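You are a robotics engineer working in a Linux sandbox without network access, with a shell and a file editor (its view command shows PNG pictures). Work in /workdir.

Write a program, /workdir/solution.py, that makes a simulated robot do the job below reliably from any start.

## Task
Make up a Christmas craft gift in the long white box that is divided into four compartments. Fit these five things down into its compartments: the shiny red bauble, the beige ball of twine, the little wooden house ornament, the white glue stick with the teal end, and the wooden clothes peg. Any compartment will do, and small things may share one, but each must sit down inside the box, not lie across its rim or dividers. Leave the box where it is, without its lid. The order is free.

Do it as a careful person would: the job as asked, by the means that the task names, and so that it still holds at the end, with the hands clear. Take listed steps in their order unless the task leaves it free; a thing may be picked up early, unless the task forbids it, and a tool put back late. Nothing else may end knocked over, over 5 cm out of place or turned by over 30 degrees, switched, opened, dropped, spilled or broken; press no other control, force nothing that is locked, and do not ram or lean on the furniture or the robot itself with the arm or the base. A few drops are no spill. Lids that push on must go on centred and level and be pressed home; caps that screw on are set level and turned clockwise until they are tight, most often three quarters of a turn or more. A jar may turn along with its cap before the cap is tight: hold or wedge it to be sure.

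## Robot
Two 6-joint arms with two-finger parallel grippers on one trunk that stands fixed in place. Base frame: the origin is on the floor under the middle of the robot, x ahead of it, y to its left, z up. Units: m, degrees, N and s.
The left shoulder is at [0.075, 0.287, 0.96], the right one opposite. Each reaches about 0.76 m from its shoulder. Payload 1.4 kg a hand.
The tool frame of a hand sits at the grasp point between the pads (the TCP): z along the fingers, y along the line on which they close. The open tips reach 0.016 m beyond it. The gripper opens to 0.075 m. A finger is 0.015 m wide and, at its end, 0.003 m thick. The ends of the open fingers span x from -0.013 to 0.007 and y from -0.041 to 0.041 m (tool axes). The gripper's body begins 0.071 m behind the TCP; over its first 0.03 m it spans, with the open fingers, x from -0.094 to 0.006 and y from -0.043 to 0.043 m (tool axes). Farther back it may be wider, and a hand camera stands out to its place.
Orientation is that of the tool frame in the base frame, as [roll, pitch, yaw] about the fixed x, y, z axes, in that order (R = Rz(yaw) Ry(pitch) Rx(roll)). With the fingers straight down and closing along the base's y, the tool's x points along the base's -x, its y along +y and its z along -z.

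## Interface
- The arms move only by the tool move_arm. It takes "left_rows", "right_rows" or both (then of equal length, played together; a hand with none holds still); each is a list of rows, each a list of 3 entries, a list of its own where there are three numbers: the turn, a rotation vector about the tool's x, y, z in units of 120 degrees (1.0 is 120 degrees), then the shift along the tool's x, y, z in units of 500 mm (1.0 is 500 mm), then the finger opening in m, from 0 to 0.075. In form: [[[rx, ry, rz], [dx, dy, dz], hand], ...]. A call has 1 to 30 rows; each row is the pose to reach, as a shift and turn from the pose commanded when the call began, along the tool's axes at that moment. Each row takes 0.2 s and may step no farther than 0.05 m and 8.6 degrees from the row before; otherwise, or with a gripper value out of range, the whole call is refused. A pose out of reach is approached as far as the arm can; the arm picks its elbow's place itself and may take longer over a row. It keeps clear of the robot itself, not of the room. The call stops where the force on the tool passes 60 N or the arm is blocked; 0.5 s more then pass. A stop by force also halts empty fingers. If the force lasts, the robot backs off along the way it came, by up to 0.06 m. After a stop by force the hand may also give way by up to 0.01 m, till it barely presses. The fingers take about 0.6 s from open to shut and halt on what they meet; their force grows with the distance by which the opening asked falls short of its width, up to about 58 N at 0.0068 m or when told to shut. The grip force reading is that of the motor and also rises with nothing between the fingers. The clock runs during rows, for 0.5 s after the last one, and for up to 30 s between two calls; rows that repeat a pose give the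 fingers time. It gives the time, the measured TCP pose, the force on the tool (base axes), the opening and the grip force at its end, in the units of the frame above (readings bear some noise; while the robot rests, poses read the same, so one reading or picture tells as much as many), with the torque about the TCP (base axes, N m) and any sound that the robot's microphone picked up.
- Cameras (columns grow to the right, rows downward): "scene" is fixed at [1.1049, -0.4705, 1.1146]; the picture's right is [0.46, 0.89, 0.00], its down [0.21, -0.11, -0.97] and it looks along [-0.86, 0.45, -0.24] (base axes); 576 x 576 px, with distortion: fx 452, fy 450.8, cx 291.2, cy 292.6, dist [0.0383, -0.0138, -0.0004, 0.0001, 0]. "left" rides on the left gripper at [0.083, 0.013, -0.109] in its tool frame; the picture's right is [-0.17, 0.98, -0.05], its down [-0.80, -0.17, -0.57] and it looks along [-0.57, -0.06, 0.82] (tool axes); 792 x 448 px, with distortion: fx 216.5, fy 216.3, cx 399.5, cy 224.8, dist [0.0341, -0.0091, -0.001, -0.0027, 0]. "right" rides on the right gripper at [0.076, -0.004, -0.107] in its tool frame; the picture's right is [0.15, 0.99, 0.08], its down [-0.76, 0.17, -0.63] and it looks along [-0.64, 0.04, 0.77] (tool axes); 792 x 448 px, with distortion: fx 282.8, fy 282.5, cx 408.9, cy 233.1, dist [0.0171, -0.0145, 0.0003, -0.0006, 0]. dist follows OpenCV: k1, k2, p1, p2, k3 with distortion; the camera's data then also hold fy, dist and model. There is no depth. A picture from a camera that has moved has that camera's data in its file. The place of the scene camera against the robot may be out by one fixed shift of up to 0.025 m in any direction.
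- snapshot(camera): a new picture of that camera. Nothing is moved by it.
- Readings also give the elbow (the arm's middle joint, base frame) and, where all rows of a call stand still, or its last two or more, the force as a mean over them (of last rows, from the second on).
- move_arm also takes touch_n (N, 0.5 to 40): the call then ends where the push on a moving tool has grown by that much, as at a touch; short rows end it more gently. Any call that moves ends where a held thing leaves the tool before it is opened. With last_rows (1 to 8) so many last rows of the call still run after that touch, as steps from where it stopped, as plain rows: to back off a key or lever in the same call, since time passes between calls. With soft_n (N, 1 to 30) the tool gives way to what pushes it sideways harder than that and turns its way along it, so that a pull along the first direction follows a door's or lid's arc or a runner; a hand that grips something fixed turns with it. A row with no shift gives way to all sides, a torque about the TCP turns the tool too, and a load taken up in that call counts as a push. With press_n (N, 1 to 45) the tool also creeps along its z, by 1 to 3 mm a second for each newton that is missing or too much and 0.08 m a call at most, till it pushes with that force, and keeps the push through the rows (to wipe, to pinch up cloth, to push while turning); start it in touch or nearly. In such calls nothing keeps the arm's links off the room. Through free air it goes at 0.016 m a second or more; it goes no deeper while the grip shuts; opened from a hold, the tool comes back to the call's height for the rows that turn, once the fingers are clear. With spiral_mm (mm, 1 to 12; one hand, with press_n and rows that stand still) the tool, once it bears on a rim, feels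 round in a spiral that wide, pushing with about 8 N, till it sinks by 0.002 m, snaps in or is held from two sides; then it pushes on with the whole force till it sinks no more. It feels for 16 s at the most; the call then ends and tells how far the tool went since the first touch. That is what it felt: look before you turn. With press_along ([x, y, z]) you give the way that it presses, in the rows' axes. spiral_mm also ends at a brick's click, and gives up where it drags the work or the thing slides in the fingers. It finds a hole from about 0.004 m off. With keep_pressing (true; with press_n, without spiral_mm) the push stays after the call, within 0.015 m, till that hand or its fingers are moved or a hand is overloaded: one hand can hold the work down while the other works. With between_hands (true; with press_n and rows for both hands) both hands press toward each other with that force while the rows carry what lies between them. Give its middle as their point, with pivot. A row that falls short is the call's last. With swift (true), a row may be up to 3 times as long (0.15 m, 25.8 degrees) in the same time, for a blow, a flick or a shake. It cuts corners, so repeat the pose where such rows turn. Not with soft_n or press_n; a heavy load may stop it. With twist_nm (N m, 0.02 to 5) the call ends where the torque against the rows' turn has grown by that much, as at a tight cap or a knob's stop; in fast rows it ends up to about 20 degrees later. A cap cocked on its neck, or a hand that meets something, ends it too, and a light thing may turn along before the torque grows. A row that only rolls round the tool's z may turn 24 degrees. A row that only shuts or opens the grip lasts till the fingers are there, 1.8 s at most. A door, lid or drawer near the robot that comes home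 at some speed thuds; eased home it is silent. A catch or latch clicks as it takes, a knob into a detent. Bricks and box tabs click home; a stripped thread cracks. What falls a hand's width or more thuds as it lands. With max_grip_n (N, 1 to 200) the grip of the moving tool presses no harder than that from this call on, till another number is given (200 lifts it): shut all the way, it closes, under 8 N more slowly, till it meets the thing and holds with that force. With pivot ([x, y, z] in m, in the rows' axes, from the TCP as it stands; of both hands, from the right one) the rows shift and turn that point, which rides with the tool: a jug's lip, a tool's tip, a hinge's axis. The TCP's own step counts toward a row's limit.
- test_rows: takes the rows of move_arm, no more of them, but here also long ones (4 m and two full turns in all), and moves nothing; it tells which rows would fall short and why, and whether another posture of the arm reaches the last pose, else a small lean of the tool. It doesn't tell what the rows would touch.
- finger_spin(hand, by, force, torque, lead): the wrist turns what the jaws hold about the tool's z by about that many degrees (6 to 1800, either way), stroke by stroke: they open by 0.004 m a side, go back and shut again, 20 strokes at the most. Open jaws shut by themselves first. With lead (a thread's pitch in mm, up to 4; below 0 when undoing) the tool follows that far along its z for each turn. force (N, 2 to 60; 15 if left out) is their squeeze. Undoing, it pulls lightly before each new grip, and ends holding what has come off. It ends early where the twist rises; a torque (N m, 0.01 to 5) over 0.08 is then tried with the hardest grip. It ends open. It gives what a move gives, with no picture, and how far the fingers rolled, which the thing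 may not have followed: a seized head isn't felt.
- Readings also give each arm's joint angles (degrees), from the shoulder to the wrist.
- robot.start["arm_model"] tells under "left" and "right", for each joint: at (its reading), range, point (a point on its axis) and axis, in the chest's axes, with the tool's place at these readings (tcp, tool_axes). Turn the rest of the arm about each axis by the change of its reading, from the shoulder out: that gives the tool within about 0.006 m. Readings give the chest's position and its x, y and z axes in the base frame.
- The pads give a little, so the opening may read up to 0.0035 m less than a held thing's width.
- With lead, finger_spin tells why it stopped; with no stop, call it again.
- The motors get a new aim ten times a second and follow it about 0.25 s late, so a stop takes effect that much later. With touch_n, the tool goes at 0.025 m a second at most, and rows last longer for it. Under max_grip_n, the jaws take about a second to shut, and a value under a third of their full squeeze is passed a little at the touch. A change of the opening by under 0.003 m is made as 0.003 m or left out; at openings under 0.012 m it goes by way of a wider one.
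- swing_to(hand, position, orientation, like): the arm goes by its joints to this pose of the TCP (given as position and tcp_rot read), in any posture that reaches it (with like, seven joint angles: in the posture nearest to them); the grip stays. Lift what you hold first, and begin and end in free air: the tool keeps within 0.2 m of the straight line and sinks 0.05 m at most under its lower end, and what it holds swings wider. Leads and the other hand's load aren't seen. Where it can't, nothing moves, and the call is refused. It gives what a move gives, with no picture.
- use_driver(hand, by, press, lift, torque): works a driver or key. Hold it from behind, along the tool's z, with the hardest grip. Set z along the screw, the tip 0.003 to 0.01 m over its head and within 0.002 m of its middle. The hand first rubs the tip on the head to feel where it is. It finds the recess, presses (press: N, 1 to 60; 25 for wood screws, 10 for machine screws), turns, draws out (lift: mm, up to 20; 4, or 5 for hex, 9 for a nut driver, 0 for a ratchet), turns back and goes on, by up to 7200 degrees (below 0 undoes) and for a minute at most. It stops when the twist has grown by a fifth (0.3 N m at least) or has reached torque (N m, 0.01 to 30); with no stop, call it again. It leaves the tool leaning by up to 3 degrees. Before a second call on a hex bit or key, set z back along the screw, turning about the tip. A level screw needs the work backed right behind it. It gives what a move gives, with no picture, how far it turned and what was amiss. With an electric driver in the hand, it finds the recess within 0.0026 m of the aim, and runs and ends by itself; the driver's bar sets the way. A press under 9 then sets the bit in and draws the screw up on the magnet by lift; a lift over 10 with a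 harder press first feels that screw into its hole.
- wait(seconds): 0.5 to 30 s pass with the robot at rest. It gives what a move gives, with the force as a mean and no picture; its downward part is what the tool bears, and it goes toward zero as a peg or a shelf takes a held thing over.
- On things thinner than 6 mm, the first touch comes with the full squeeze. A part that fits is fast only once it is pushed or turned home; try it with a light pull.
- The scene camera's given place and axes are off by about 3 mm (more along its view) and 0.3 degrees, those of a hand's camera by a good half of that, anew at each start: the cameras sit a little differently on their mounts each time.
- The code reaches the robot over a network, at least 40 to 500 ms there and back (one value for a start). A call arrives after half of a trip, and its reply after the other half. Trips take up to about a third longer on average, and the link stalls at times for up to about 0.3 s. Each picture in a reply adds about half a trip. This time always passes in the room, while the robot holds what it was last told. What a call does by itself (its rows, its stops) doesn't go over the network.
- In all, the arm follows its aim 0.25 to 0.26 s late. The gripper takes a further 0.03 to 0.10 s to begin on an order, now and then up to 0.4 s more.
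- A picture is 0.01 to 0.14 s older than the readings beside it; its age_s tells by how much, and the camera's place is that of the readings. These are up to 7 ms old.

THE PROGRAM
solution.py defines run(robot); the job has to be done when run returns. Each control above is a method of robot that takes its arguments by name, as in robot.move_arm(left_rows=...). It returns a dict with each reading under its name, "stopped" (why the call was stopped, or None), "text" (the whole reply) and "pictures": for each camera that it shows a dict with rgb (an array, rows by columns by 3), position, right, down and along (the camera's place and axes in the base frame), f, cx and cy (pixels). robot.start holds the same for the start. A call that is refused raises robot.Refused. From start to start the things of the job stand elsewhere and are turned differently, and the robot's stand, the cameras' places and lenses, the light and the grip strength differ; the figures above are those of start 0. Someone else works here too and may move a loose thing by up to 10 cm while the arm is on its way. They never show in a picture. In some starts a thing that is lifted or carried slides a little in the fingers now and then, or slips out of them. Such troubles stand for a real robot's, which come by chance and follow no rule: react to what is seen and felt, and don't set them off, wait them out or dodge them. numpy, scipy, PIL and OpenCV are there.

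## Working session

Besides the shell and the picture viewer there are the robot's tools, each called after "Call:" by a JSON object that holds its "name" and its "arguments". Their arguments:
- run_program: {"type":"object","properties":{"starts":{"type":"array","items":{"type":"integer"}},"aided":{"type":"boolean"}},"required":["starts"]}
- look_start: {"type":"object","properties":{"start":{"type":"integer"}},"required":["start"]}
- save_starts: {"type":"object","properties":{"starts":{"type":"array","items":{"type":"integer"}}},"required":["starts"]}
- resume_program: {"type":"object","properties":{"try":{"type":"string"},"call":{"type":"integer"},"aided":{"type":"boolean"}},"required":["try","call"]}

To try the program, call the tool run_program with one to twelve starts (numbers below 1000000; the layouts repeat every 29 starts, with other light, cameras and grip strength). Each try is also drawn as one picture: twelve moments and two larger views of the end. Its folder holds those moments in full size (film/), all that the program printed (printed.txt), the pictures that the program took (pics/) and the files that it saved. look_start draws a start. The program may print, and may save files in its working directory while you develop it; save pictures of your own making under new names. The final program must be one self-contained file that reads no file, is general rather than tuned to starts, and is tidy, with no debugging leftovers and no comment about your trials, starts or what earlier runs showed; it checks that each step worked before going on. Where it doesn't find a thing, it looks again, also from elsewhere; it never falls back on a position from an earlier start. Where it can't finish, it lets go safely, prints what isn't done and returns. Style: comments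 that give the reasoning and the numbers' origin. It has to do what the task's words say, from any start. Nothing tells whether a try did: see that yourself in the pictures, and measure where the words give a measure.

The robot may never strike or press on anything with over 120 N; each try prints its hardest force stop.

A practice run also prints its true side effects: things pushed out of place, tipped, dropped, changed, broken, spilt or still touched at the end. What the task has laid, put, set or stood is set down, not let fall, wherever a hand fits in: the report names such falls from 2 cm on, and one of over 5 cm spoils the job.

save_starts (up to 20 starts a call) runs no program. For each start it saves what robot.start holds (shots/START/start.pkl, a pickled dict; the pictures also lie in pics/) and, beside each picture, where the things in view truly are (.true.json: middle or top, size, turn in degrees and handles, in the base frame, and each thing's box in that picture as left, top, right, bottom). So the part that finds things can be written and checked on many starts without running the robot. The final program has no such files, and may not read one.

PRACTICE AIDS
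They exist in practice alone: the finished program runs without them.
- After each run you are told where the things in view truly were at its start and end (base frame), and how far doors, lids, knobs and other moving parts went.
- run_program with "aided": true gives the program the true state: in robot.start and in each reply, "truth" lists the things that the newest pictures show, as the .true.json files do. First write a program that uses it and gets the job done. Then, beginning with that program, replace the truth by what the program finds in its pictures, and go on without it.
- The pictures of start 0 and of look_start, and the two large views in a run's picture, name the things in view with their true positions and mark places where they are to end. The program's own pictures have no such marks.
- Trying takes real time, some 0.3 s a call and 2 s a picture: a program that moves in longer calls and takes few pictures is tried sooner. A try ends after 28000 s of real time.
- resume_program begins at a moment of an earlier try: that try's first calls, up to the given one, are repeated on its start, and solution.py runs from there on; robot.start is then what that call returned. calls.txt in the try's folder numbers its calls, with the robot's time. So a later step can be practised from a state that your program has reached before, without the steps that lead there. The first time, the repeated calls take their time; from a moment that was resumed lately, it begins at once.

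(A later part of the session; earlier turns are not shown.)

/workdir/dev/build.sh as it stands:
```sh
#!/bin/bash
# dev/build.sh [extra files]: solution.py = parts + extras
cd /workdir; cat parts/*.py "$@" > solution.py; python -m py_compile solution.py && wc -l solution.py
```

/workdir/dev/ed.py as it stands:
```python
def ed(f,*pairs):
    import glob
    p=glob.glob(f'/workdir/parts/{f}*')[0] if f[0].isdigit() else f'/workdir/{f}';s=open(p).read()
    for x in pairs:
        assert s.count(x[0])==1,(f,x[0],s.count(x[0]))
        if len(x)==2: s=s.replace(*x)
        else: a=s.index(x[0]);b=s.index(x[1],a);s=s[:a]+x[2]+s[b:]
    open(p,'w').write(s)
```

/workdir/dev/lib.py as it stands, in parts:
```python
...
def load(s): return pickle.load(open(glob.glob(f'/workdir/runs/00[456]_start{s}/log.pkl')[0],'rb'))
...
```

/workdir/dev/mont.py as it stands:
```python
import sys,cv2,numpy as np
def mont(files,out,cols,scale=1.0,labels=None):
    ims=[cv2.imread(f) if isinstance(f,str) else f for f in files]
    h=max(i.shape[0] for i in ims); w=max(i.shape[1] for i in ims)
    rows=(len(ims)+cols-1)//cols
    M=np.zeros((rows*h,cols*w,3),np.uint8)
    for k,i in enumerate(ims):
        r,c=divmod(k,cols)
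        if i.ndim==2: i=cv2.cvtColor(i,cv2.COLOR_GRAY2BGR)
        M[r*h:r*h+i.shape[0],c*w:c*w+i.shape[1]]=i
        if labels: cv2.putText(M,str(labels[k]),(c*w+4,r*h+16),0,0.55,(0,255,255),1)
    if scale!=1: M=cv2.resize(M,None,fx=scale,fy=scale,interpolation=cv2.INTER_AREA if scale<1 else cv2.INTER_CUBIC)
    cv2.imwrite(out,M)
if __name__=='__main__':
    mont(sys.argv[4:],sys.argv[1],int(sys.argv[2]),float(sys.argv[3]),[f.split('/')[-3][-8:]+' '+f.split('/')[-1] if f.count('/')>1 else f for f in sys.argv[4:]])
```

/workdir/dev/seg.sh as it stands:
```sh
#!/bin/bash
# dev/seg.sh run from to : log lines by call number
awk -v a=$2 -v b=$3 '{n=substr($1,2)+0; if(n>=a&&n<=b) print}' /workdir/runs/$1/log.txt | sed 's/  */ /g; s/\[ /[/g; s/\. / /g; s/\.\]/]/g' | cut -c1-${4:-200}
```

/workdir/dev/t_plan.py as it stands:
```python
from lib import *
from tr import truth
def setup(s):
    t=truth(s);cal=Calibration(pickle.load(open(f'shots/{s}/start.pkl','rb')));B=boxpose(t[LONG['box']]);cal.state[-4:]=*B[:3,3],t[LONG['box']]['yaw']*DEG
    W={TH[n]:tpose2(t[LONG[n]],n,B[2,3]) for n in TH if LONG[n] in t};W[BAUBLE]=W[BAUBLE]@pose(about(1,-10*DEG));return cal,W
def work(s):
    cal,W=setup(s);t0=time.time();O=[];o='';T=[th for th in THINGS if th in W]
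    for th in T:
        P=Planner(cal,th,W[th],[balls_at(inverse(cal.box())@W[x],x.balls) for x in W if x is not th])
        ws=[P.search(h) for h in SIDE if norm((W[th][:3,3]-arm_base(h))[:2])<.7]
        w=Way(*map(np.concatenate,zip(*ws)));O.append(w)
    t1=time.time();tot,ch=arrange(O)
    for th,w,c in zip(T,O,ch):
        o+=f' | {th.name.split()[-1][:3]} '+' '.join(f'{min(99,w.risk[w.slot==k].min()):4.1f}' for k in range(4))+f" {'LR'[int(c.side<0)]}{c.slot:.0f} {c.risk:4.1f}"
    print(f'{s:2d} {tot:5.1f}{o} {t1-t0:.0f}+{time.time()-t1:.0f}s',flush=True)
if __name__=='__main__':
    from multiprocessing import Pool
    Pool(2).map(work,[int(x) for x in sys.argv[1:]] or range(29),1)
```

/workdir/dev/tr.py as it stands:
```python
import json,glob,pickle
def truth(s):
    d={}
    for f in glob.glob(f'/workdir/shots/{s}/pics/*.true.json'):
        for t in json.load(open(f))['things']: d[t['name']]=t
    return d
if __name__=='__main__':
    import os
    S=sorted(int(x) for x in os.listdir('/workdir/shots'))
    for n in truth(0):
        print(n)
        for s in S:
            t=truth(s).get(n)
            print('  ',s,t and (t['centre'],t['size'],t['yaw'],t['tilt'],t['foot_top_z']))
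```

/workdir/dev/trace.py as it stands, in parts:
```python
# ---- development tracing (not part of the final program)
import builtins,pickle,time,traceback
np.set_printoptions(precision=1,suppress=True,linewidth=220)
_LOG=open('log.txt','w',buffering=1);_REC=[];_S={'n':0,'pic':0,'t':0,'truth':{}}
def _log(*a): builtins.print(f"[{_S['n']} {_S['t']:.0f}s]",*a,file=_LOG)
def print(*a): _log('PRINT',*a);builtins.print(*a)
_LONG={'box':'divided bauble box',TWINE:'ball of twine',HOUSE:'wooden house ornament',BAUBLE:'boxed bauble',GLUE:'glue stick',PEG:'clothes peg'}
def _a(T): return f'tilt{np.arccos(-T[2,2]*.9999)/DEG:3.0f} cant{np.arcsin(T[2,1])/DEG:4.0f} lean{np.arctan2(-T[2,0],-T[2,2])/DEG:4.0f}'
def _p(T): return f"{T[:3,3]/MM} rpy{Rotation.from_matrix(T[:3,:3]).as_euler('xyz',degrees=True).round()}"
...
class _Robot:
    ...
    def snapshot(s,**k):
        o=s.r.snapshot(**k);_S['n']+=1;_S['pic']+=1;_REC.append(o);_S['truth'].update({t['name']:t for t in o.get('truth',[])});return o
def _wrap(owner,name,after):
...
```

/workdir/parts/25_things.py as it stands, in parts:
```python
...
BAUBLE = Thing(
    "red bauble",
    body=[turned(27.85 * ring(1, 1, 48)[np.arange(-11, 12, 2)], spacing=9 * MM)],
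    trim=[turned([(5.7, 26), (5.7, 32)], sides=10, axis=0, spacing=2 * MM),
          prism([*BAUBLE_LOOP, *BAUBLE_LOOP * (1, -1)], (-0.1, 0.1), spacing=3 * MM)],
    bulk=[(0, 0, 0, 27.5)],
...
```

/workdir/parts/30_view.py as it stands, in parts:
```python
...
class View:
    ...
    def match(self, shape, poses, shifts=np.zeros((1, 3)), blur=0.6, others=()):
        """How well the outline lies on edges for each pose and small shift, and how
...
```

```bash
cd /workdir && (python dev/t_plan2.py 7 > /tmp/o1 & python dev/t_plan2.py 6 > /tmp/o2; wait; cat /tmp/o1 /tmp/o2 | sed 's/  */ /g' | cut -c1-220); python dev/t_plan.py 8 9 10 13 14 15 16 17 18 19 20 21 22 23 24 25 26 27 28 | awk '{print $1,$2,"|",$9,$10,$17,$18,$25,$26,$33,$34,$41,$42}'; timeout 500 python dev/smoke.py 008_start0 12; tail -5 /tmp/smoke/log.txt | cut -c1-200
```

```text
7 [ 0.62 -0.03 0.76 3.09] [0.63 0.23 0.79] [0.39 0.92 0. ]
es peg r3 r1.1 pick tilt 17 cant 0 lean 17 room 60 bite -0 n[ 0. -1. 0.] sk[ 0. -0.] | place tilt 26 cant 1 lean 26 room 22 z 10 y -15 ax[-0. 1. -0.2] room 10 2
 stick r3 r2.9 pick tilt 35 cant 6 lean 34 room 63 bite 5 n[-0. 1. 0.1] sk[-1. 0.] | place tilt 36 cant 7 lean 35 room 44 z 18 y 9 ax[-0.3 -1. 0. ] room 5 -1
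bauble r1 r2.3 pick tilt 13 cant 3 lean -13 room 10 bite 5 n[-0.8 -0.6 0.2] sk[-0. -0.] | place tilt 41 cant 6 lean 41 room 11 z 14 y -1 ax[ 0.4 0.8 -0.4] room 1 3
 twine l2 r1.0 pick tilt 34 cant -0 lean 34 room 67 bite 9 n[1. 0.2 0. ] sk[0. 0.] | place tilt 38 cant -14 lean 36 room 26 z 9 y 18 ax[-0.3 -0.9 -0.2] room 2 4
 house l2 r1.4 pick tilt 47 cant 0 lean 47 room 68 bite -7 n[-0. 1. 0.] sk[ 0. -0.] | place tilt 39 cant 1 lean 39 room 36 z 9 y -32 ax[-1. -0. -0.1] room 4 2
6 [ 0.64 -0.04 0.76 0.65] [0.5 0.28 0.78] [ 0.94 -0.34 0. ]
es peg r0 r0.8 pick tilt 7 cant -0 lean 7 room 56 bite 2 n[-0. 1. 0.] sk[0. 0.] | place tilt 11 cant 7 lean 9 room 16 z 7 y 15 ax[-0. -1. 0.] room 9 2
 stick r0 r4.6 pick tilt 18 cant -3 lean 17 room 10 bite 6 n[ 0. 1. -0.1] sk[ 0. -0.] | place tilt 20 cant -1 lean 20 room 10 z 19 y 8 ax[0.5 0.8 0.1] room -0 -2
bauble r1 r1.7 pick tilt 15 cant 15 lean 1 room 7 bite 7 n[ 0.7 -0.7 0.1] sk[ 1. -0.] | place tilt 35 cant -3 lean 34 room 24 z 11 y -18 ax[-0.4 0.8 -0.4] room 0 1
 twine r2 r3.4 pick tilt 41 cant 0 lean 41 room 32 bite 11 n[-0.8 0.5 0. ] sk[ 0. -0.] | place tilt 45 cant -2 lean 45 room 8 z 21 y 1 ax[ 0.3 -1. 0.1] room 2 -1
 house l3 r3.2 pick tilt 48 cant -1 lean 48 room 32 bite 1 n[ 0. -1. 0.] sk[-0. 1.] | place tilt 57 cant -2 lean 57 room 9 z 16 y 4 ax[-0.5 0.8 -0.2] room 3 -0
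8 4.9 | L1 0.6 R2 1.3 L3 1.1 L0 1.0 L1 0.7
9 5.4 | R2 0.7 R0 1.1 R1 1.5 L3 0.4 L2 1.5
10 5.2 | R2 0.6 R1 1.1 R0 1.4 L3 0.6 L2 0.5
13 10.6 | R3 0.7 R3 2.1 R2 1.3 R1 2.2 R1 2.4
14 6.7 | R2 0.7 R2 1.8 R0 2.1 L1 0.9 L3 0.2
15 9.4 | R1 0.6 R1 3.0 R2 1.8 L0 0.7 L3 2.9
16 6.3 | R0 0.6 R1 1.1 L2 1.4 L3 0.3 L0 1.6
17 7.5 | L3 1.0 R1 1.7 R0 2.7 L2 0.7 L3 0.8
18 9.7 | R1 0.6 R0 1.3 L1 4.7 R2 1.7 L3 1.0
19 7.2 | R1 0.5 R0 1.0 R2 1.7 R3 2.0 L1 1.4
20 7.6 | R2 0.9 R1 1.9 R0 2.9 L3 0.3 L2 0.7
21 9.0 | R2 0.7 R3 1.4 R1 1.7 L0 4.1 L2 0.9
22 5.0 | R0 0.6 R2 0.9 R3 1.5 L1 0.7 L0 0.4
23 7.8 | R0 0.5 R0 2.3 R1 1.2 R2 1.4 L3 1.3
24 8.8 | L0 0.6 R0 3.3 L1 1.8 L2 0.9 L3 1.3
25 12.7 | L3 0.7 R3 2.2 R2 1.5 L1 0.9 R0 6.6
26 6.8 | R1 0.9 R1 3.0 L0 1.1 L2 0.5 L3 0.6
27 6.2 | R0 0.8 R3 1.7 R2 1.5 L1 0.5 L0 0.5
28 7.7 | R3 1.1 R3 2.9 L2 1.8 L0 0.4 L1 1.1
Traceback (most recent call last):
  File "<string>", line 1782, in run
  File "<string>", line 1716, in run
  File "<string>", line 1705, in do
  File "<string>", line 1688, in attempt
  File "<string>", line 1599, in take
  File "<string>", line 1434, in watch
  File "<string>", line 1422, in look
  File "<string>", line 1746, in g
  File "<string>", line 1149, in look
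  File "<string>", line 1742, in snapshot
  File "/workdir/dev/smoke.py", line 14, in snapshot
    if s.n>LIM: raise KeyError('end')
                ^^^^^^^^^^^^^^^^^^^^^
KeyError: 'end'

    if s.n>LIM: raise KeyError('end')
                ^^^^^^^^^^^^^^^^^^^^^
KeyError: 'end'

[55 0s] END real 84s cpu 84s pics 12
```

```bash
cd /workdir && python - <<'E'
import sys;sys.path.insert(0,'/workdir/dev')
from ed import ed
ed('dev/trace.py',("        o=s.r.snapshot(**k);","        if _S['n']>560: raise KeyError('too long')\n        o=s.r.snapshot(**k);"))
E
dev/build.sh dev/trace.py
```

```text
1786 solution.py
```

Call:
{"name": "run_program", "arguments": {"starts": [3,4,5,6,7,11,13,15,18,25], "aided": true}}

```text
start 3: the program ran to its end; ended at 436 s after 230 calls; force stops 0; side effects: none; picture: runs/012_start3/film.png
truly, at the start (base frame, m): boxed bauble middle [0.485, -0.189, 0.798], turned -85.0 degrees; divided bauble box middle [0.528, 0.12, 0.8], turned 174.0 degrees; ball of twine middle [0.451, 0.367, 0.797], turned 117.0 degrees; wooden house ornament middle [0.538, 0.379, 0.813], turned 115.0 degrees; glue stick middle [0.634, -0.189, 0.78], turned -96.0 degrees; clothes peg middle [0.386, -0.028, 0.772], turned 77.0 degrees; right table drawer middle [0.596, -0.196, 0.66], slid to 0.0 (shut 0.0, open 0.32); green fold-out ornament cover middle [0.685, -0.174, 0.769], turned to -0.0 degrees (shut 0.0, open 355.0); small green fold-out paper ornament middle [0.697, -0.194, 0.768], turned -91.0 degrees
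truly, at the end (base frame, m): boxed bauble middle [0.502, 0.115, 0.793], turned 162.0 degrees; divided bauble box middle [0.532, 0.119, 0.8], turned 174.0 degrees; ball of twine middle [0.631, 0.103, 0.801], turned -168.0 degrees; wooden house ornament middle [0.556, 0.127, 0.817], turned 113.0 degrees; glue stick middle [0.432, 0.132, 0.783], turned 1.0 degrees; clothes peg middle [0.575, 0.101, 0.776], turned -96.0 degrees
truly, parts that move: right table drawer slides from 0 (shut) to 320 (open) mm: 0 at the start, 0 to 0 on the way, 0 at the end; green fold-out ornament cover turns from 0 (shut) to 355 (open) degrees: -0 at the start, -0 to -0 on the way, -0 at the end; left table drawer slides from 0 (shut) to 320 (open) mm: 0 at the start, 0 to 0 on the way, 0 at the end; brown fold-out ornament cover turns from 0 (shut) to 355 (open) degrees: 354.7 at the start, 354.7 to 354.7 on the way, 354.7 at the end
All five things sit in the box's compartments.

start 4: the program ran to its end; ended at 481 s after 248 calls; force stops 0; side effects: none; picture: runs/012_start4/film.png
truly, at the start (base frame, m): boxed bauble middle [0.409, -0.315, 0.787], turned -95.0 degrees; divided bauble box middle [0.463, 0.001, 0.788], turned 40.0 degrees; ball of twine middle [0.501, 0.243, 0.785], turned 22.0 degrees; wooden house ornament middle [0.678, 0.022, 0.801], turned 37.0 degrees; glue stick middle [0.553, -0.352, 0.768], turned -87.0 degrees; clothes peg middle [0.375, -0.179, 0.76], turned -102.0 degrees
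truly, at the end (base frame, m): boxed bauble middle [0.398, -0.063, 0.78], turned -139.0 degrees; divided bauble box middle [0.461, 0.008, 0.788], turned 42.0 degrees; ball of twine middle [0.539, 0.07, 0.789], turned 48.0 degrees; wooden house ornament middle [0.44, -0.049, 0.805], turned -17.0 degrees; glue stick middle [0.492, 0.029, 0.772], turned 42.0 degrees; clothes peg middle [0.434, -0.003, 0.764], turned 135.0 degrees
truly, parts that move: left table drawer slides from 0 (shut) to 320 (open) mm: 0 at the start, 0 to 0 on the way, 0 at the end; green fold-out ornament cover turns from 0 (shut) to 355 (open) degrees: -0 at the start, -0 to -0 on the way, -0 at the end; right table drawer slides from 0 (shut) to 320 (open) mm: 0 at the start, 0 to 0 on the way, 0 at the end; brown fold-out ornament cover turns from 0 (shut) to 355 (open) degrees: 354.7 at the start, 354.7 to 354.7 on the way, 354.7 at the end
The wooden house: the fingers did not shut on it as they should.
All five things sit in the box's compartments.

start 5: the program did not end by itself; ended at 30 s after 14 calls; force stops 0; side effects: none; picture: runs/012_start5/film.png
truly, at the start (base frame, m): boxed bauble middle [0.378, -0.33, 0.791], turned -97.0 degrees; divided bauble box middle [0.476, -0.086, 0.793], turned 8.0 degrees; ball of twine middle [0.397, 0.159, 0.79], turned 134.0 degrees; wooden house ornament middle [0.578, 0.118, 0.806], turned 150.0 degrees; glue stick middle [0.522, -0.362, 0.772], turned -100.0 degrees; clothes peg middle [0.32, -0.238, 0.765], turned -173.0 degrees; green fold-out ornament cover middle [0.611, -0.35, 0.762], turned to -0.0 degrees (shut 0.0, open 355.0); small green fold-out paper ornament middle [0.604, -0.372, 0.761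], turned -148.0 degrees; right table drawer middle [0.485, -0.359, 0.654], slid to 0.0 (shut 0.0, open 0.32)
truly, at the end (base frame, m): boxed bauble middle [0.378, -0.33, 0.791], turned -97.0 degrees; divided bauble box middle [0.476, -0.086, 0.793], turned 8.0 degrees; ball of twine middle [0.397, 0.159, 0.79], turned 134.0 degrees; wooden house ornament middle [0.578, 0.118, 0.806], turned 150.0 degrees; glue stick middle [0.522, -0.362, 0.772], turned -100.0 degrees; clothes peg middle [0.32, -0.238, 0.765], turned -173.0 degrees; green fold-out ornament cover middle [0.611, -0.35, 0.762], turned to -0.0 degrees (shut 0.0, open 355.0); small green fold-out paper ornament middle [0.604, -0.372, 0.761], turned -148.0 degrees
truly, parts that move: green fold-out ornament cover turns from 0 (shut) to 355 (open) degrees: -0 at the start, -0 to -0 on the way, -0 at the end; right table drawer slides from 0 (shut) to 320 (open) mm: 0 at the start, 0 to 0 on the way, 0 at the end; left table drawer slides from 0 (shut) to 320 (open) mm: 0 at the start, 0 to 0 on the way, 0 at the end

start 6: the program ran to its end; ended at 432 s after 250 calls; force stops 0; side effects: none; picture: runs/012_start6/film.png
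truly, at the start (base frame, m): boxed bauble middle [0.466, -0.275, 0.787], turned -93.0 degrees; divided bauble box middle [0.643, -0.037, 0.789], turned 37.0 degrees; ball of twine middle [0.457, 0.188, 0.786], turned -7.0 degrees; wooden house ornament middle [0.504, 0.274, 0.802], turned -80.0 degrees; glue stick middle [0.614, -0.307, 0.768], turned -91.0 degrees; clothes peg middle [0.389, -0.181, 0.76], turned 81.0 degrees
truly, at the end (base frame, m): boxed bauble middle [0.657, -0.008, 0.785], turned 58.0 degrees; divided bauble box middle [0.642, -0.038, 0.789], turned 37.0 degrees; ball of twine middle [0.612, -0.055, 0.79], turned -16.0 degrees; wooden house ornament middle [0.712, 0.041, 0.806], turned 165.0 degrees
truly, parts that move: left table drawer slides from 0 (shut) to 320 (open) mm: 0 at the start, 0 to 0 on the way, 0 at the end; green fold-out ornament cover turns from 0 (shut) to 355 (open) degrees: -0 at the start, -0 to -0 on the way, -0 at the end; right table drawer slides from 0 (shut) to 320 (open) mm: 0 at the start, 0 to 0 on the way, 0 at the end; brown fold-out ornament cover turns from 0 (shut) to 355 (open) degrees: 354.7 at the start, 354.7 to 354.7 on the way, 354.7 at the end
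The clothes peg: it is not where it was.
All five things sit in the box's compartments.

start 7: the program ran to its end; ended at 405 s after 269 calls; force stops 0; side effects: none; picture: runs/012_start7/film.png
truly, at the start (base frame, m): boxed bauble middle [0.465, -0.239, 0.791], turned -91.0 degrees; divided bauble box middle [0.623, -0.029, 0.793], turned 177.0 degrees; ball of twine middle [0.524, 0.231, 0.79], turned 107.0 degrees; wooden house ornament middle [0.632, 0.231, 0.806], turned 7.0 degrees; glue stick middle [0.598, -0.269, 0.772], turned -91.0 degrees; clothes peg middle [0.394, -0.054, 0.765], turned -100.0 degrees
truly, at the end (base frame, m): boxed bauble middle [0.654, -0.016, 0.807], turned 160.0 degrees; divided bauble box middle [0.626, -0.031, 0.793], turned 177.0 degrees; ball of twine middle [0.591, -0.055, 0.794], turned 180.0 degrees; wooden house ornament middle [0.593, 0.006, 0.81], turned 10.0 degrees; glue stick middle [0.523, -0.019, 0.776], turned 0.0 degrees; clothes peg middle [0.545, -0.006, 0.769], turned -90.0 degrees
truly, parts that move: left table drawer slides from 0 (shut) to 320 (open) mm: 0 at the start, 0 to 0 on the way, 0 at the end; right table drawer slides from 0 (shut) to 320 (open) mm: 0 at the start, 0 to 0 on the way, 0 at the end; green fold-out ornament cover turns from 0 (shut) to 355 (open) degrees: -0 at the start, -0 to -0 on the way, -0 at the end; brown fold-out ornament cover turns from 0 (shut) to 355 (open) degrees: 354.7 at the start, 354.7 to 354.7 on the way, 354.7 at the end
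All five things sit in the box's compartments.

start 11: the program ran to its end; ended at 527 s after 346 calls; force stops 0; side effects: none; picture: runs/012_start11/film.png
truly, at the start (base frame, m): boxed bauble middle [0.433, -0.267, 0.785], turned -92.0 degrees; divided bauble box middle [0.608, -0.039, 0.786], turned 123.0 degrees; ball of twine middle [0.395, 0.195, 0.783], turned 160.0 degrees; wooden house ornament middle [0.557, 0.217, 0.8], turned 52.0 degrees; glue stick middle [0.56, -0.279, 0.766], turned -80.0 degrees; clothes peg middle [0.411, -0.113, 0.759], turned 0.0 degrees
truly, at the end (base frame, m): boxed bauble middle [0.647, -0.123, 0.8], turned 158.0 degrees; divided bauble box middle [0.592, -0.049, 0.786], turned 125.0 degrees; ball of twine middle [0.541, 0.037, 0.787], turned 88.0 degrees; wooden house ornament middle [0.573, -0.037, 0.804], turned 64.0 degrees; glue stick middle [0.611, -0.071, 0.77], turned -45.0 degrees; clothes peg middle [0.558, -0.021, 0.763], turned 30.0 degrees
truly, parts that move: left table drawer slides from 0 (shut) to 320 (open) mm: 0 at the start, 0 to 0 on the way, 0 at the end; right table drawer slides from 0 (shut) to 320 (open) mm: 0 at the start, 0 to 0 on the way, 0 at the end; green fold-out ornament cover turns from 0 (shut) to 355 (open) degrees: -0 at the start, -0 to -0 on the way, -0 at the end; brown fold-out ornament cover turns from 0 (shut) to 355 (open) degrees: 354.6 at the start, 354.6 to 354.6 on the way, 354.6 at the end
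The red bauble: it did not go down into its compartment.
All five things sit in the box's compartments.

start 13: the program did not end by itself; ended at 34 s after 13 calls; force stops 0; side effects: none; picture: runs/012_start13/film.png
truly, at the start (base frame, m): boxed bauble middle [0.448, -0.266, 0.783], turned -92.0 degrees; divided bauble box middle [0.626, -0.064, 0.785], turned -178.0 degrees; ball of twine middle [0.427, 0.277, 0.781], turned -159.0 degrees; wooden house ornament middle [0.63, 0.107, 0.798], turned 73.0 degrees; glue stick middle [0.58, -0.285, 0.764], turned -74.0 degrees; clothes peg middle [0.495, -0.189, 0.757], turned 162.0 degrees
truly, at the end (base frame, m): boxed bauble middle [0.448, -0.266, 0.783], turned -92.0 degrees; divided bauble box middle [0.626, -0.064, 0.785], turned -178.0 degrees; ball of twine middle [0.427, 0.277, 0.781], turned -159.0 degrees; wooden house ornament middle [0.63, 0.107, 0.798], turned 73.0 degrees; glue stick middle [0.58, -0.285, 0.764], turned -74.0 degrees; clothes peg middle [0.495, -0.189, 0.757], turned 162.0 degrees; green fold-out ornament cover middle [0.682, -0.283, 0.754], turned to -0.0 degrees (shut 0.0, open 355.0); small green fold-out paper ornament middle [0.674, -0.306, 0.752], turned -149.0 degrees; right table drawer middle [0.557, -0.287, 0.645], slid to 0.0 (shut 0.0, open 0.32)
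truly, parts that move: left table drawer slides from 0 (shut) to 320 (open) mm: 0 at the start, 0 to 0 on the way, 0 at the end; right table drawer slides from 0 (shut) to 320 (open) mm: 0 at the start, 0 to 0 on the way, 0 at the end; green fold-out ornament cover turns from 0 (shut) to 355 (open) degrees: -0 at the start, -0 to -0 on the way, -0 at the end

start 15: the program ran to its end; ended at 401 s after 229 calls; force stops 0; side effects: none; picture: runs/012_start15/film.png
truly, at the start (base frame, m): boxed bauble middle [0.513, -0.241, 0.788], turned -86.0 degrees; divided bauble box middle [0.576, -0.06, 0.79], turned 16.0 degrees; ball of twine middle [0.441, 0.353, 0.787], turned -163.0 degrees; wooden house ornament middle [0.594, 0.226, 0.803], turned 26.0 degrees; glue stick middle [0.646, -0.242, 0.769], turned -95.0 degrees; clothes peg middle [0.445, -0.233, 0.762], turned -86.0 degrees
truly, at the end (base frame, m): boxed bauble middle [0.611, -0.056, 0.789], turned 175.0 degrees; divided bauble box middle [0.584, -0.058, 0.79], turned 15.0 degrees; ball of twine middle [0.557, -0.089, 0.791], turned 120.0 degrees; wooden house ornament middle [0.545, -0.034, 0.807], turned 62.0 degrees; glue stick middle [0.481, -0.09, 0.773], turned -163.0 degrees; clothes peg middle [0.514, -0.09, 0.766], turned -74.0 degrees
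truly, parts that move: left table drawer slides from 0 (shut) to 320 (open) mm: 0 at the start, 0 to 0 on the way, 0 at the end; green fold-out ornament cover turns from 0 (shut) to 355 (open) degrees: -0 at the start, -0 to -0 on the way, -0 at the end; right table drawer slides from 0 (shut) to 320 (open) mm: 0 at the start, 0 to 0 on the way, 0 at the end
The glue stick: it is not where it was.
All five things sit in the box's compartments.

start 18: the program ran to its end; ended at 399 s after 226 calls; force stops 0; side effects: none; picture: runs/012_start18/film.png
truly, at the start (base frame, m): boxed bauble middle [0.446, -0.286, 0.796], turned -91.0 degrees; divided bauble box middle [0.58, -0.048, 0.797], turned 43.0 degrees; ball of twine middle [0.457, 0.242, 0.794], turned -176.0 degrees; wooden house ornament middle [0.58, 0.168, 0.811], turned -118.0 degrees; glue stick middle [0.58, -0.301, 0.777], turned -108.0 degrees; clothes peg middle [0.39, -0.11, 0.769], turned 149.0 degrees
truly, at the end (base frame, m): boxed bauble middle [0.539, -0.061, 0.788], turned 32.0 degrees; divided bauble box middle [0.583, -0.043, 0.797], turned 42.0 degrees; ball of twine middle [0.605, -0.02, 0.799], turned 174.0 degrees; wooden house ornament middle [0.658, 0.036, 0.815], turned 173.0 degrees; clothes peg middle [0.563, -0.033, 0.773], turned 132.0 degrees
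truly, parts that move: left table drawer slides from 0 (shut) to 320 (open) mm: 0 at the start, 0 to 0 on the way, 0 at the end; green fold-out ornament cover turns from 0 (shut) to 355 (open) degrees: -0 at the start, -0 to -0 on the way, -0 at the end; right table drawer slides from 0 (shut) to 320 (open) mm: 0 at the start, 0 to 0 on the way, 0 at the end; brown fold-out ornament cover turns from 0 (shut) to 355 (open) degrees: 354.7 at the start, 354.7 to 354.7 on the way, 354.7 at the end
All five things sit in the box's compartments.

start 25: the program did not end by itself; ended at 23 s after 13 calls; force stops 0; side effects: none; picture: runs/012_start25/film.png
truly, at the start (base frame, m): boxed bauble middle [0.483, -0.215, 0.786], turned -86.0 degrees; divided bauble box middle [0.6, 0.057, 0.787], turned 160.0 degrees; ball of twine middle [0.51, 0.353, 0.784], turned -70.0 degrees; wooden house ornament middle [0.474, 0.256, 0.8], turned -153.0 degrees; glue stick middle [0.613, -0.234, 0.766], turned -86.0 degrees; clothes peg middle [0.406, -0.075, 0.759], turned -90.0 degrees
truly, at the end (base frame, m): boxed bauble middle [0.483, -0.215, 0.786], turned -86.0 degrees; divided bauble box middle [0.6, 0.057, 0.787], turned 160.0 degrees; ball of twine middle [0.51, 0.353, 0.784], turned -70.0 degrees; wooden house ornament middle [0.474, 0.256, 0.8], turned -153.0 degrees; glue stick middle [0.613, -0.234, 0.766], turned -86.0 degrees; clothes peg middle [0.406, -0.075, 0.759], turned -90.0 degrees; green fold-out ornament cover middle [0.719, -0.2, 0.756], turned to -0.0 degrees (shut 0.0, open 355.0); small green fold-out paper ornament middle [0.713, -0.223, 0.755], turned -144.0 degrees; right table drawer middle [0.594, -0.225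, 0.648], slid to 0.0 (shut 0.0, open 0.32)
truly, parts that move: left table drawer slides from 0 (shut) to 320 (open) mm: 0 at the start, 0 to 0 on the way, 0 at the end; green fold-out ornament cover turns from 0 (shut) to 355 (open) degrees: -0 at the start, -0 to -0 on the way, -0 at the end; right table drawer slides from 0 (shut) to 320 (open) mm: 0 at the start, 0 to 0 on the way, 0 at the end
```

```bash
cd /workdir; for s in 5 13 25; do tail -3 runs/012_start$s/log.txt | cut -c1-150; cat runs/012_start$s/printed.txt; done; free -m; cat /sys/fs/cgroup/memory.max /sys/fs/cgroup/memory.events /sys/fs/cgroup/memory.peak 2>/dev/null; grep -h END runs/012_start*/log.txt
```

```text
[14 30s]   box in pic 10 True 0.48 seen 0.79 [473.8 -81.8 764.7] 8.5
[14 30s]  find wooden house [7, 5, 3, 14, 12, 10] () -> 0.86 [130.6 187.9  28.1] rpy[ -0.   0. 113.] 23s
[14 30s]  find ball of twine [7, 5, 3, 14, 12, 10] () -> 1.15 [-43.4 253.3  30.6] rpy[-0.  0. -9.] 3s
[13 34s]   box in pic 9 True 0.44 seen 0.40 [621.1 -67.2 760.1] 1.8
[13 34s]  find wooden house [6, 4, 2, 13, 11, 9] () -> 0.87 [  7.9 171.3  27.4] rpy[ 0.  0. 49.] 20s
[13 34s]  find ball of twine [6, 4, 2, 13, 11, 9] () -> 1.11 [-187.8  347.2   29.5] rpy[-0. -0. -6.] 3s
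[13 23s]   box in pic 9 True 0.50 seen 0.49 [602.2  56.3 761.3] -20.0
[13 23s]  find wooden house [6, 4, 2, 13, 11, 9] () -> 1.18 [-185.3  143.9   28.1] rpy[   0.    0. -162.] 19s
[13 23s]  find ball of twine [6, 4, 2, 13, 11, 9] () -> 0.83 [-185.8  247.    31.4] rpy[ 0. -0. 16.] 3s
               total        used        free      shared  buff/cache   available
Mem:            3984         356        3256          13         596        3627
Swap:              0           0           0
[346 527s] END real 951s cpu 159s pics 43
[229 401s] END real 803s cpu 157s pics 36
[226 398s] END real 782s cpu 133s pics 31
[230 436s] END real 784s cpu 123s pics 34
[248 481s] END real 931s cpu 218s pics 36
[250 431s] END real 863s cpu 176s pics 43
[269 405s] END real 781s cpu 133s pics 34
```

```bash
cd /workdir && python - <<'E'
import sys;sys.path.insert(0,'/workdir/dev')
from ed import ed
ed('dev/trace.py',("import builtins,","import resource,builtins,"),
("""def _log(*a): builtins.print(""","""def _log(*a):
    m=resource.getrusage(0).ru_maxrss>>10
    if m>_S.get('m',0)+20: _S['m']=m;builtins.print(f"[{_S['n']} {_S['t']:.0f}s] MEM",m,file=_LOG)
    builtins.print("""))
E
dev/build.sh dev/trace.py; timeout 550 python dev/smoke.py 008_start0 12 >/dev/null; grep -A1 MEM /tmp/smoke/log.txt | grep -v '^--' | cut -c1-100
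```

```text
1789 solution.py
[1 0s] MEM 162
[1 0s]    mv l at [-220.5  250.4  260.6] err [-0.5  0.4  0.6] F 0 gap 75.0 trim [0. 0. 0.] j3 84
[3 0s] MEM 215
[3 0s]    mv l at [-89.7 240.8 238.4] err [ 0.3  0.8 -1.6] F 0 gap 75.0 trim [0. 0. 0.] j3 48
[5 0s] MEM 236
[5 0s]    mv l at [-160.9   69.   241.6] err [-0.9 -1.   1.6] F 0 gap 75.0 trim [0. 0. 0.] j3 52
[6 0s] MEM 303
[6 0s]   box in pic 4 True 0.55 seen 0.94 [458.   26.6 767.9] 14.7
[13 0s] MEM 380
[13 0s]  find wooden house [6, 4, 2, 13, 11, 9] () -> 0.99 [145.2 254.5  28.6] rpy[  0.   0. 163.] 1
[13 0s] MEM 1071
[13 0s]  find red bauble [6, 4, 2, 13, 11, 9] () -> 0.95 [-111.1 -238.6   24.4] rpy[   0.  -10. -104
```

```bash
cd /workdir && python - <<'E'
import sys;sys.path.insert(0,'/workdir/dev')
from ed import ed
ed('40',("""    score = sum(view.match(BAUBLE.trim, poses, shifts, 2, others)[0].max(1) for view in views)
""","""    score = np.concatenate([sum(view.match(BAUBLE.trim, some, shifts, 2, others)[0].max(1)
                                for view in views) for some in np.split(poses, 36)])
"""))
ed('30',("        self.lab = cv2","        lab = cv2"),("cv2.GaussianBlur(self.lab,","cv2.GaussianBlur(lab,"))
E
grep -n "bauble" runs/012_start11/log.txt | cut -c1-130 | head -20;  dev/seg.sh 012_start11 112 262 190 | grep -v 'PLAN\| pic [0-9]* [lr]\| mv \|find'
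```

```text
22:[13 38s]  find red bauble [6, 4, 2, 13, 11, 9] () -> 0.96 [  77.2 -256.3   23.9] rpy[  0. -10. -38.] 5s
178:[106 211s]  find red bauble [106] (0.02,) -> 0.80 [  76.2 -257.1   19.9] rpy[ -0. -10. -37.] 1s
179:[106 211s]  find red bauble [106] (0.02,) -> 0.87 [  76.  -256.9   19.5] rpy[ -0. -10. -37.] 1s
191:[114 220s]  find red bauble [114] (0.02,) -> 0.72 [  76.9 -255.7   21.6] rpy[  0. -10. -32.] 1s
192:[114 220s]  find red bauble [106, 114] (0.02,) -> 0.76 [  76.6 -256.1   21.7] rpy[ -0. -10. -37.] 1s
284:[183 300s] PRINT The red bauble: it did not go down into its compartment.
306:[201 322s]  find red bauble [201] (0.042, 0.75) -> 0.84 [  94.4 -275.3   18. ] rpy[  0.  20. -23.] 1s
313:[203 335s]  find red bauble [203] (0.02,) -> 0.79 [  95.3 -271.8   24.2] rpy[ -0.  20. -28.] 1s
314:[203 335s]  find red bauble [203] (0.02,) -> 0.95 [  91.1 -266.    21.2] rpy[ -0.  20. -28.] 0s
323:[208 341s]  find red bauble [208] (0.02,) -> 0.83 [  92.1 -268.    22.3] rpy[ 60.  20. -28.] 1s
324:[208 341s]  find red bauble [203, 208] (0.02,) -> 0.89 [  91.7 -267.2   20.8] rpy[ -0.  20. -28.] 1s
384:[252 394s]  find red bauble [252] (0.042, 0.75) -> 0.53 [98.5 -5.1 36.7] rpy[   9.   35. -109.] 0s
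385:[252 394s]  find red bauble [252] (0.126, 0.75) -> 0.53 [98.5 -5.1 36.7] rpy[   9.   35. -109.] 0s
389:[254 399s]  find red bauble [254] (0.042, 0.75) -> 0.53 [98.5 -5.1 36.7] rpy[   9.   35. -109.] 0s
390:[254 399s]  find red bauble [254] (0.126, 0.75) -> 0.53 [98.5 -5.1 36.7] rpy[   9.   35. -109.] 0s
394:[256 402s]  find red bauble [256] (0.042, 0.75) -> 0.89 [101.7  20.2  30. ] rpy[ 60. -70. 170.] 1s
[114 220s] box in pic 114 None 0.00 seen 0.00 [600.9 -42.8 761.5] -57.5
[114 220s] revise 0s R3 risk 1.4 pick tilt 15 cant 10 lean -10 sk[-0 0] grasp [-3.8 -0 6.6] place tilt 41 cant 16 lean 39 spot [102.7 20.5 39.3] rpy[31 27 -114] room 3 2
[115 223s] lower (0.022,) miss [0.6 -0.4 2.6]
[120 228s] lower () miss [-0.7 1 -0.4]
[121 230s] grip 0.0 gap 53.8 15.9 at [77.7 -259.6 27 ]
[122 230s] in hand pic 122 0.78 seen 0.68 moved [-2.3 0.2 -1 ] [-0.8 -0.3 0.3]
[126 240s] lower (0.022,) miss [1.9 0.2 3 ]
[129 242s] in hand pic 129 0.75 seen 0.68 moved [-1.2 0 0.3] [-1 -2.1 -0.5]
[129 242s] box in pic 129 True 0.52 seen 0.29 [601.1 -40.3 761.5] -56.8
[129 242s] revise 1s R3 risk 1.1 pick tilt 15 cant 9 lean -13 sk[-0 0] grasp [-7.3 0.3 6 ] place tilt 38 cant 17 lean 35 spot [103.3 15.6 40.1] rpy[29 28 -116] room 3 2
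[130 244s] lower (0.022,) miss [2.5 -1.6 5 ]
[146 259s] lower () miss [-4.1 -0 -23.8]
[149 264s] lower (0.022,) miss [3.7 -5.3 0.8]
[153 267s] in hand pic 153 0.90 seen 0.68 moved [-0.7 0.1 -0.9] [0.1 -1.4 -0.1]
[153 267s] box in pic 153 True 0.46 seen 0.31 [598.9 -41.6 761.5] -57.4
[153 267s] revise 0s R3 risk 1.1 pick tilt 16 cant 9 lean -14 sk[-0 0] grasp [-8 0.3 5 ] place tilt 37 cant 17 lean 34 spot [103.3 15.6 40.1] rpy[29 28 -116] room 3 1
[154 268s] lower (0.022,) miss [-0.7 0 0 ]
[164 278s] lower () miss [-5.4 0 -27.5]
[167 282s] lower (0.022,) miss [0.5 0.2 9 ]
[168 282s] in hand pic 168 0.88 seen 0.68 moved [-0 0.1 0.3] [0.1 -4.6 0 ]
[168 282s] box in pic 168 True 0.47 seen 0.33 [602.8 -40.8 761.5] -56.7
[168 282s] revise 1s R3 risk 1.5 pick tilt 21 cant 9 lean -19 sk[-2 -30] grasp [-8.1 0.4 5.4] place tilt 35 cant 16 lean 32 spot [101.9 8.8 41.4] rpy[31 29 -113] room 4 -0
[169 285s] lower (0.022,) miss [1.9 -1.4 5.6]
[182 297s] lower () miss [-3 1.7 -20.9]
[183 300s] PRINT The red bauble: it did not go down into its compartment.
[189 308s] lower (0.022,) miss [-0.4 -1.3 0.7]
[195 314s] lower () miss [-0.4 -0 0.2]
[196 315s] grip 61.8 gap 61.9 0.5 at [74.9 -266.4 27.7]
[197 316s] grip 58.6 gap 58.8 0.4 at [74.9 -266.4 27.7]
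[201 322s] box in pic 201 True 0.47 seen 0.37 [599.6 -41.7 761.6] -57.0
[203 335s] box in pic 203 True 0.45 seen 0.61 [599.6 -41.8 761.8] -57.0
[203 335s] revise 0s R3 risk 2.1 pick tilt 29 cant 9 lean 28 sk[0 0] grasp [-3 0 9.5] place tilt 40 cant 13 lean 38 spot [103.9 14.2 42.7] rpy[4 30 -115] room 2 1
[207 341s] lower (0.022,) miss [0.1 0.6 -0.5]
[208 341s] box in pic 208 True 0.36 seen 0.49 [599.7 -41.5 761.8] -57.0
[208 341s] revise 0s R3 risk 2.1 pick tilt 29 cant 9 lean 28 sk[0 0] grasp [-3 0 9.5] place tilt 40 cant 13 lean 38 spot [103.9 14.2 42.7] rpy[4 30 -115] room 2 1
[209 344s] lower (0.022,) miss [-0.2 -0.5 0.4]
[214 349s] lower () miss [0.3 -0.1 0.6]
[215 352s] grip 0.0 gap 53.8 16.8 at [95.3 -273.9 27 ]
[216 352s] in hand pic 216 0.50 seen 0.67 moved [-0.9 -0.7 0.2] [-0.5 -2.4 -0.2]
[220 361s] lower (0.022,) miss [0.7 -2 0.8]
[223 363s] in hand pic 223 0.75 seen 0.70 moved [-1.3 0.7 0.4] [-0.2 -10.4 0.3]
[223 363s] box in pic 223 True 0.39 seen 0.29 [602.8 -39.2 762.3] -57.0
[223 363s] revise 1s R3 risk 2.3 pick tilt 17 cant 9 lean 15 sk[30 30] grasp [-5.2 -0 10.1] place tilt 33 cant 12 lean 31 spot [100 -0.8 47.5] rpy[8 35 -109] room 3 1
[224 366s] lower (0.022,) miss [1.8 1.2 11.4]
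[228 368s] in hand pic 228 0.77 seen 0.70 moved [0.9 -0.4 -0.4] [0.6 2.1 0 ]
[228 368s] box in pic 228 True 0.53 seen 0.32 [602.7 -39.2 762.3] -57.0
[228 368s] revise 0s R3 risk 2.4 pick tilt 20 cant 9 lean 17 sk[30 30] grasp [-4.3 -0.4 9.6] place tilt 36 cant 13 lean 34 spot [100 -0.8 47.5] rpy[8 35 -109] room 3 -1
[230 371s] lower (0.022,) miss [1.7 1.4 7.9]
[245 385s] lower () miss [5.1 1.4 11.1]
[246 386s] grip 61.8 gap 61.9 0.3 at [91.6 -9.1 44.1]
[247 388s] grip 58.6 gap 59.0 0.0 at [91.4 -9.9 43.4]
[252 394s] box in pic 252 True 0.48 seen 0.30 [583.4 -50.9 762.2] -55.6
[254 399s] box in pic 254 True 0.43 seen 0.29 [583.9 -50.7 762.2] -55.3
[256 402s] box in pic 256 True 0.42 seen 0.62 [582.7 -51.3 762.2] -54.8
[259 417s] box in pic 259 True 0.51 seen 0.98 [583.4 -51.1 761.9] -55.1
[259 417s] revise 0s L0 risk 0.4 pick tilt 18 cant 0 lean 18 sk[-0 0] grasp [-5.3 0 1.6] place tilt 20 cant 5 lean 19 spot [-100.8 6 35.1] rpy[5 1 -21] room 2 7
[262 421s] lower (0.022,) miss [0 -1.9 1.6]
```

```bash
cd /workdir && dev/seg.sh 012_start11 130 147 150 | grep ' mv '; echo;  dev/seg.sh 012_start11 232 250 150 | grep ' mv '; python dev/mont.py /tmp/m.png 2 0.62 runs/012_start11/{h129,b129,h228,f256}.jpg; python - <<'E'
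import pickle
R=pickle.load(open('/workdir/runs/012_start11/rec.pkl','rb'))
for n in 106,129,153,168,201,228,252:
    print(n,[(t['name'][:8],t['centre'],t['yaw'],t['tilt'],t['foot_top_z']) for t in R[n]['truth'] if 'bauble' in t['name']])
E
```

```text
[130 244s] mv r at [92 10.7 115.4] err [-2.6 -1.3 -4.8] F [-11.5, -1.7, -2.7] gap 53.8 trim [-0.3 1 2.1] j3 27
[131 245s] mv r at [95.2 10.5 115.9] err [0.6 -1.5 -4.2] F [12.7, 5.4, -0.4] gap 53.8 trim [0.6 0.3 5.1] j3 32
[132 247s] mv r at [94.5 11.1 118.9] err [-0.1 -0.9 -1.2] F [-14.6, -5.1, -0.7] gap 53.8 trim [1.1 0.9 5.1] j3 31
[133 248s] mv r at [94.3 13.9 117.3] err [-0.3 2.7 8.2] F [3.2, 2.1, 0.9] gap 53.8 trim [1.4 1.2 5.1] j3 29
[134 248s] mv r at [95.4 10.1 101.1] err [0.9 -1 -8 ] F [12.4, 4.5, -1.1] gap 53.8 trim [0.5 0.4 0 ] j3 33
[135 249s] mv r at [94.5 12.7 101.8] err [-0.1 1.4 2.5] F [-6.4, -2.4, -0.6] gap 53.8 trim [0.7 0.9 5 ] j3 32
[136 250s] mv r at [95.2 12.6 95 ] err [0.7 1.2 5.4] F [3.7, 1.0, 1.1] gap 53.8 trim [0.2 0.6 3.5] j3 33
[137 251s] mv r at [94.4 10.8 88.4] err [-0.1 -0.6 -1.1] F [-4.1, -1.4, -1.3] gap 53.8 trim [-0.4 0.5 0.1] j3 34
[138 252s] mv r at [97.3 12.2 79.8] err [2.8 0.7 0 ] F [-5.6, -1.7, 0.8] gap 53.8 trim [-0.2 0.6 0.9] j3 37
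[139 253s] mv r at [95.9 13.8 75.6] err [1.3 2.1 5.6] F [8.8, 2.3, 1.6] gap 53.8 trim [-1 1.4 0.8] j3 39
[140 254s] mv r at [95.8 13.7 75.6] err [1.2 2 5.6] F [-1.8, -1.4, 0.7] gap 53.8 trim [-2 1.5 -2.8] j3 39
[141 255s] mv r at [96.5 14.8 72.5] err [2 3.1 2.5] F [8.0, 2.0, 2.3] gap 53.8 trim [-2.9 1.5 -6.3] j3 39
[142 256s] mv r at [95.6 15.8 60.9] err [1.1 4.1 0.7] F [7.9, 1.6, 2.2] gap 53.8 trim [-4.3 1.5 -8 ] j3 42
[143 257s] mv r at [96 16.8 60.4] err [1.5 5 10 ] F [8.4, 2.8, 7.5] gap 53.8 trim [-5.8 1.1 -8 ] j3 44
[144 258s] mv r at [96 16.3 61.4] err [1.5 4.4 11 ] F [1.0, -0.5, 2.6] gap 53.8 trim [-7.7 0.6 -8 ] j3 44
[145 258s] mv r at [96 16.4 61.8] err [1.4 4.5 11.3] F [8.2, 2.9, 2.7] gap 53.8 trim [-8 0.3 -8 ] j3 45
[146 259s] mv r at [96.5 16.2 63.3] err [0.5 -0.2 1.5] F [4.8, 1.9, 1.7] gap 53.8 trim [-5.8 1.1 -8 ] j3 48
[147 262s] mv r at [92.4 13.6 154.5] err [-4 -2.6 -2.8] F [-8.5, -4.1, -0.7] gap 53.8 trim [-5.8 1.1 -8 ] j3 29

[232 373s] mv r at [91.8 -5.3 137.7] err [-0.9 0.7 5.3] F [-6.9, -2.9, -2.3] gap 53.8 trim [0.4 -0 4.2] j3 24
[233 374s] mv r at [92.7 -6.6 129.7] err [-0 -0.6 -2.8] F [7.8, 1.9, -0.9] gap 53.8 trim [0.2 -0.6 4.2] j3 26
[234 374s] mv r at [94.5 -7.1 117.1] err [1.8 -0.6 -1.6] F [10.3, 3.3, 0.4] gap 53.8 trim [0.3 -0.5 4.2] j3 29
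[235 376s] mv r at [94.1 -8.1 107.5] err [1.3 -1.7 -0.3] F [14.9, 4.1, -0.2] gap 53.8 trim [0.1 0.2 5.2] j3 32
[236 376s] mv r at [92.1 -5.8 104.1] err [-0.7 0.5 7.2] F [5.2, 1.3, -0.9] gap 53.8 trim [0.3 1 5.5] j3 32
[237 377s] mv r at [93.2 -6.9 94.5] err [0.4 -0.5 -2.4] F [12.8, 3.5, 0.1] gap 53.8 trim [0.2 0.5 1.1] j3 35
[238 378s] mv r at [93.2 -6.2 93.5] err [0.5 0.1 7.6] F [5.2, 2.0, 1.4] gap 53.8 trim [0.2 0.8 2.6] j3 36
[239 379s] mv r at [94.3 -5.1 90.3] err [1.5 1.2 4.4] F [9.0, 1.9, 0.8] gap 53.8 trim [0 0.8 -2 ] j3 36
[240 380s] mv r at [94.9 -1.9 75.6] err [2.1 4.3 0.6] F [3.4, -0.2, 2.1] gap 53.8 trim [-0.8 1.1 -4.8] j3 41
[241 381s] mv r at [93.8 -0.5 68.7] err [1.1 5.6 4.6] F [13.9, 4.3, 1.5] gap 53.8 trim [-2.7 0.9 -5.4] j3 44
[242 382s] mv r at [92.5 -4.7 56 ] err [-0.3 1.4 2.9] F [2.9, 1.7, 1.9] gap 53.8 trim [-4.7 0 -8 ] j3 47
[243 383s] mv r at [92.4 -5.4 56.1] err [-0.4 0.7 3 ] F [7.0, 2.4, 0.6] gap 53.8 trim [-5 -0.3 -8 ] j3 46
[244 384s] mv r at [92.1 -5.5 56 ] err [-0.6 0.6 2.9] F [1.3, 0.9, 0.4] gap 53.8 trim [-5 -0.5 -8 ] j3 46
[245 385s] mv r at [91.2 -10.4 42.2] err [-1 -4.9 -13.9] F [13.4, 4.6, -1.1] gap 53.8 trim [-4.7 0 -8 ] j3 50
[248 389s] mv r at [92.1 -23.7 74.4] err [-4.6 -4.8 -14 ] F [-7.8, -3.2, -0.7] gap 59.0 trim [-4.7 0 -8 ] j3 53
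[249 392s] mv r at [88.7 -28.9 122.8] err [-3.3 -5.2 -15.5] F [-3.9, -1.6, -1.9] gap 59.0 trim [-4.7 0 -8 ] j3 45
[250 393s] mv r at [86.6 -33.6 125.8] err [-2.1 -4.7 -12.3] F [3.5, 0.8, -1.2] gap 74.9 trim [-4.7 0 -8 ] j3 47
106 [('boxed ba', [0.433, -0.267, 0.785], -92.0, 80, [0.749, 0.821]), ('divided ', [0.608, -0.038, 0.786], 123.0, 0, [0.753, 0.819]), ('bauble b', [0.862, -0.147, 0.764], -90.0, 0, [0.753, 0.775])]
129 [('boxed ba', [0.653, -0.12, 0.865], -46.0, 116, [0.808, 0.921]), ('divided ', [0.608, -0.038, 0.786], 123.0, 0, [0.753, 0.819]), ('bauble b', [0.862, -0.147, 0.764], -90.0, 0, [0.753, 0.775])]
153 [('boxed ba', [0.649, -0.122, 0.865], -47.0, 95, [0.83, 0.9]), ('divided ', [0.608, -0.039, 0.786], 122.0, 0, [0.753, 0.819]), ('bauble b', [0.862, -0.147, 0.764], -90.0, 0, [0.753, 0.775])]
168 [('boxed ba', [0.647, -0.12, 0.864], -47.0, 94, [0.83, 0.899]), ('divided ', [0.611, -0.037, 0.786], 123.0, 0, [0.753, 0.819]), ('bauble b', [0.862, -0.147, 0.764], -90.0, 0, [0.753, 0.775])]
201 [('boxed ba', [0.434, -0.291, 0.773], 136.0, 111, [0.723, 0.823]), ('divided ', [0.612, -0.037, 0.786], 123.0, 0, [0.753, 0.819]), ('bauble b', [0.862, -0.147, 0.764], -90.0, 0, [0.753, 0.775])]
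228 [('boxed ba', [0.638, -0.128, 0.875], 44.0, 115, [0.824, 0.926]), ('divided ', [0.612, -0.037, 0.786], 123.0, 0, [0.753, 0.819]), ('bauble b', [0.862, -0.147, 0.764], -90.0, 0, [0.753, 0.775])]
252 [('boxed ba', [0.646, -0.121, 0.8], 158.0, 51, [0.739, 0.86]), ('divided ', [0.591, -0.047, 0.786], 125.0, 0, [0.753, 0.819]), ('bauble b', [0.862, -0.147, 0.764], -90.0, 0, [0.753, 0.775])]
```

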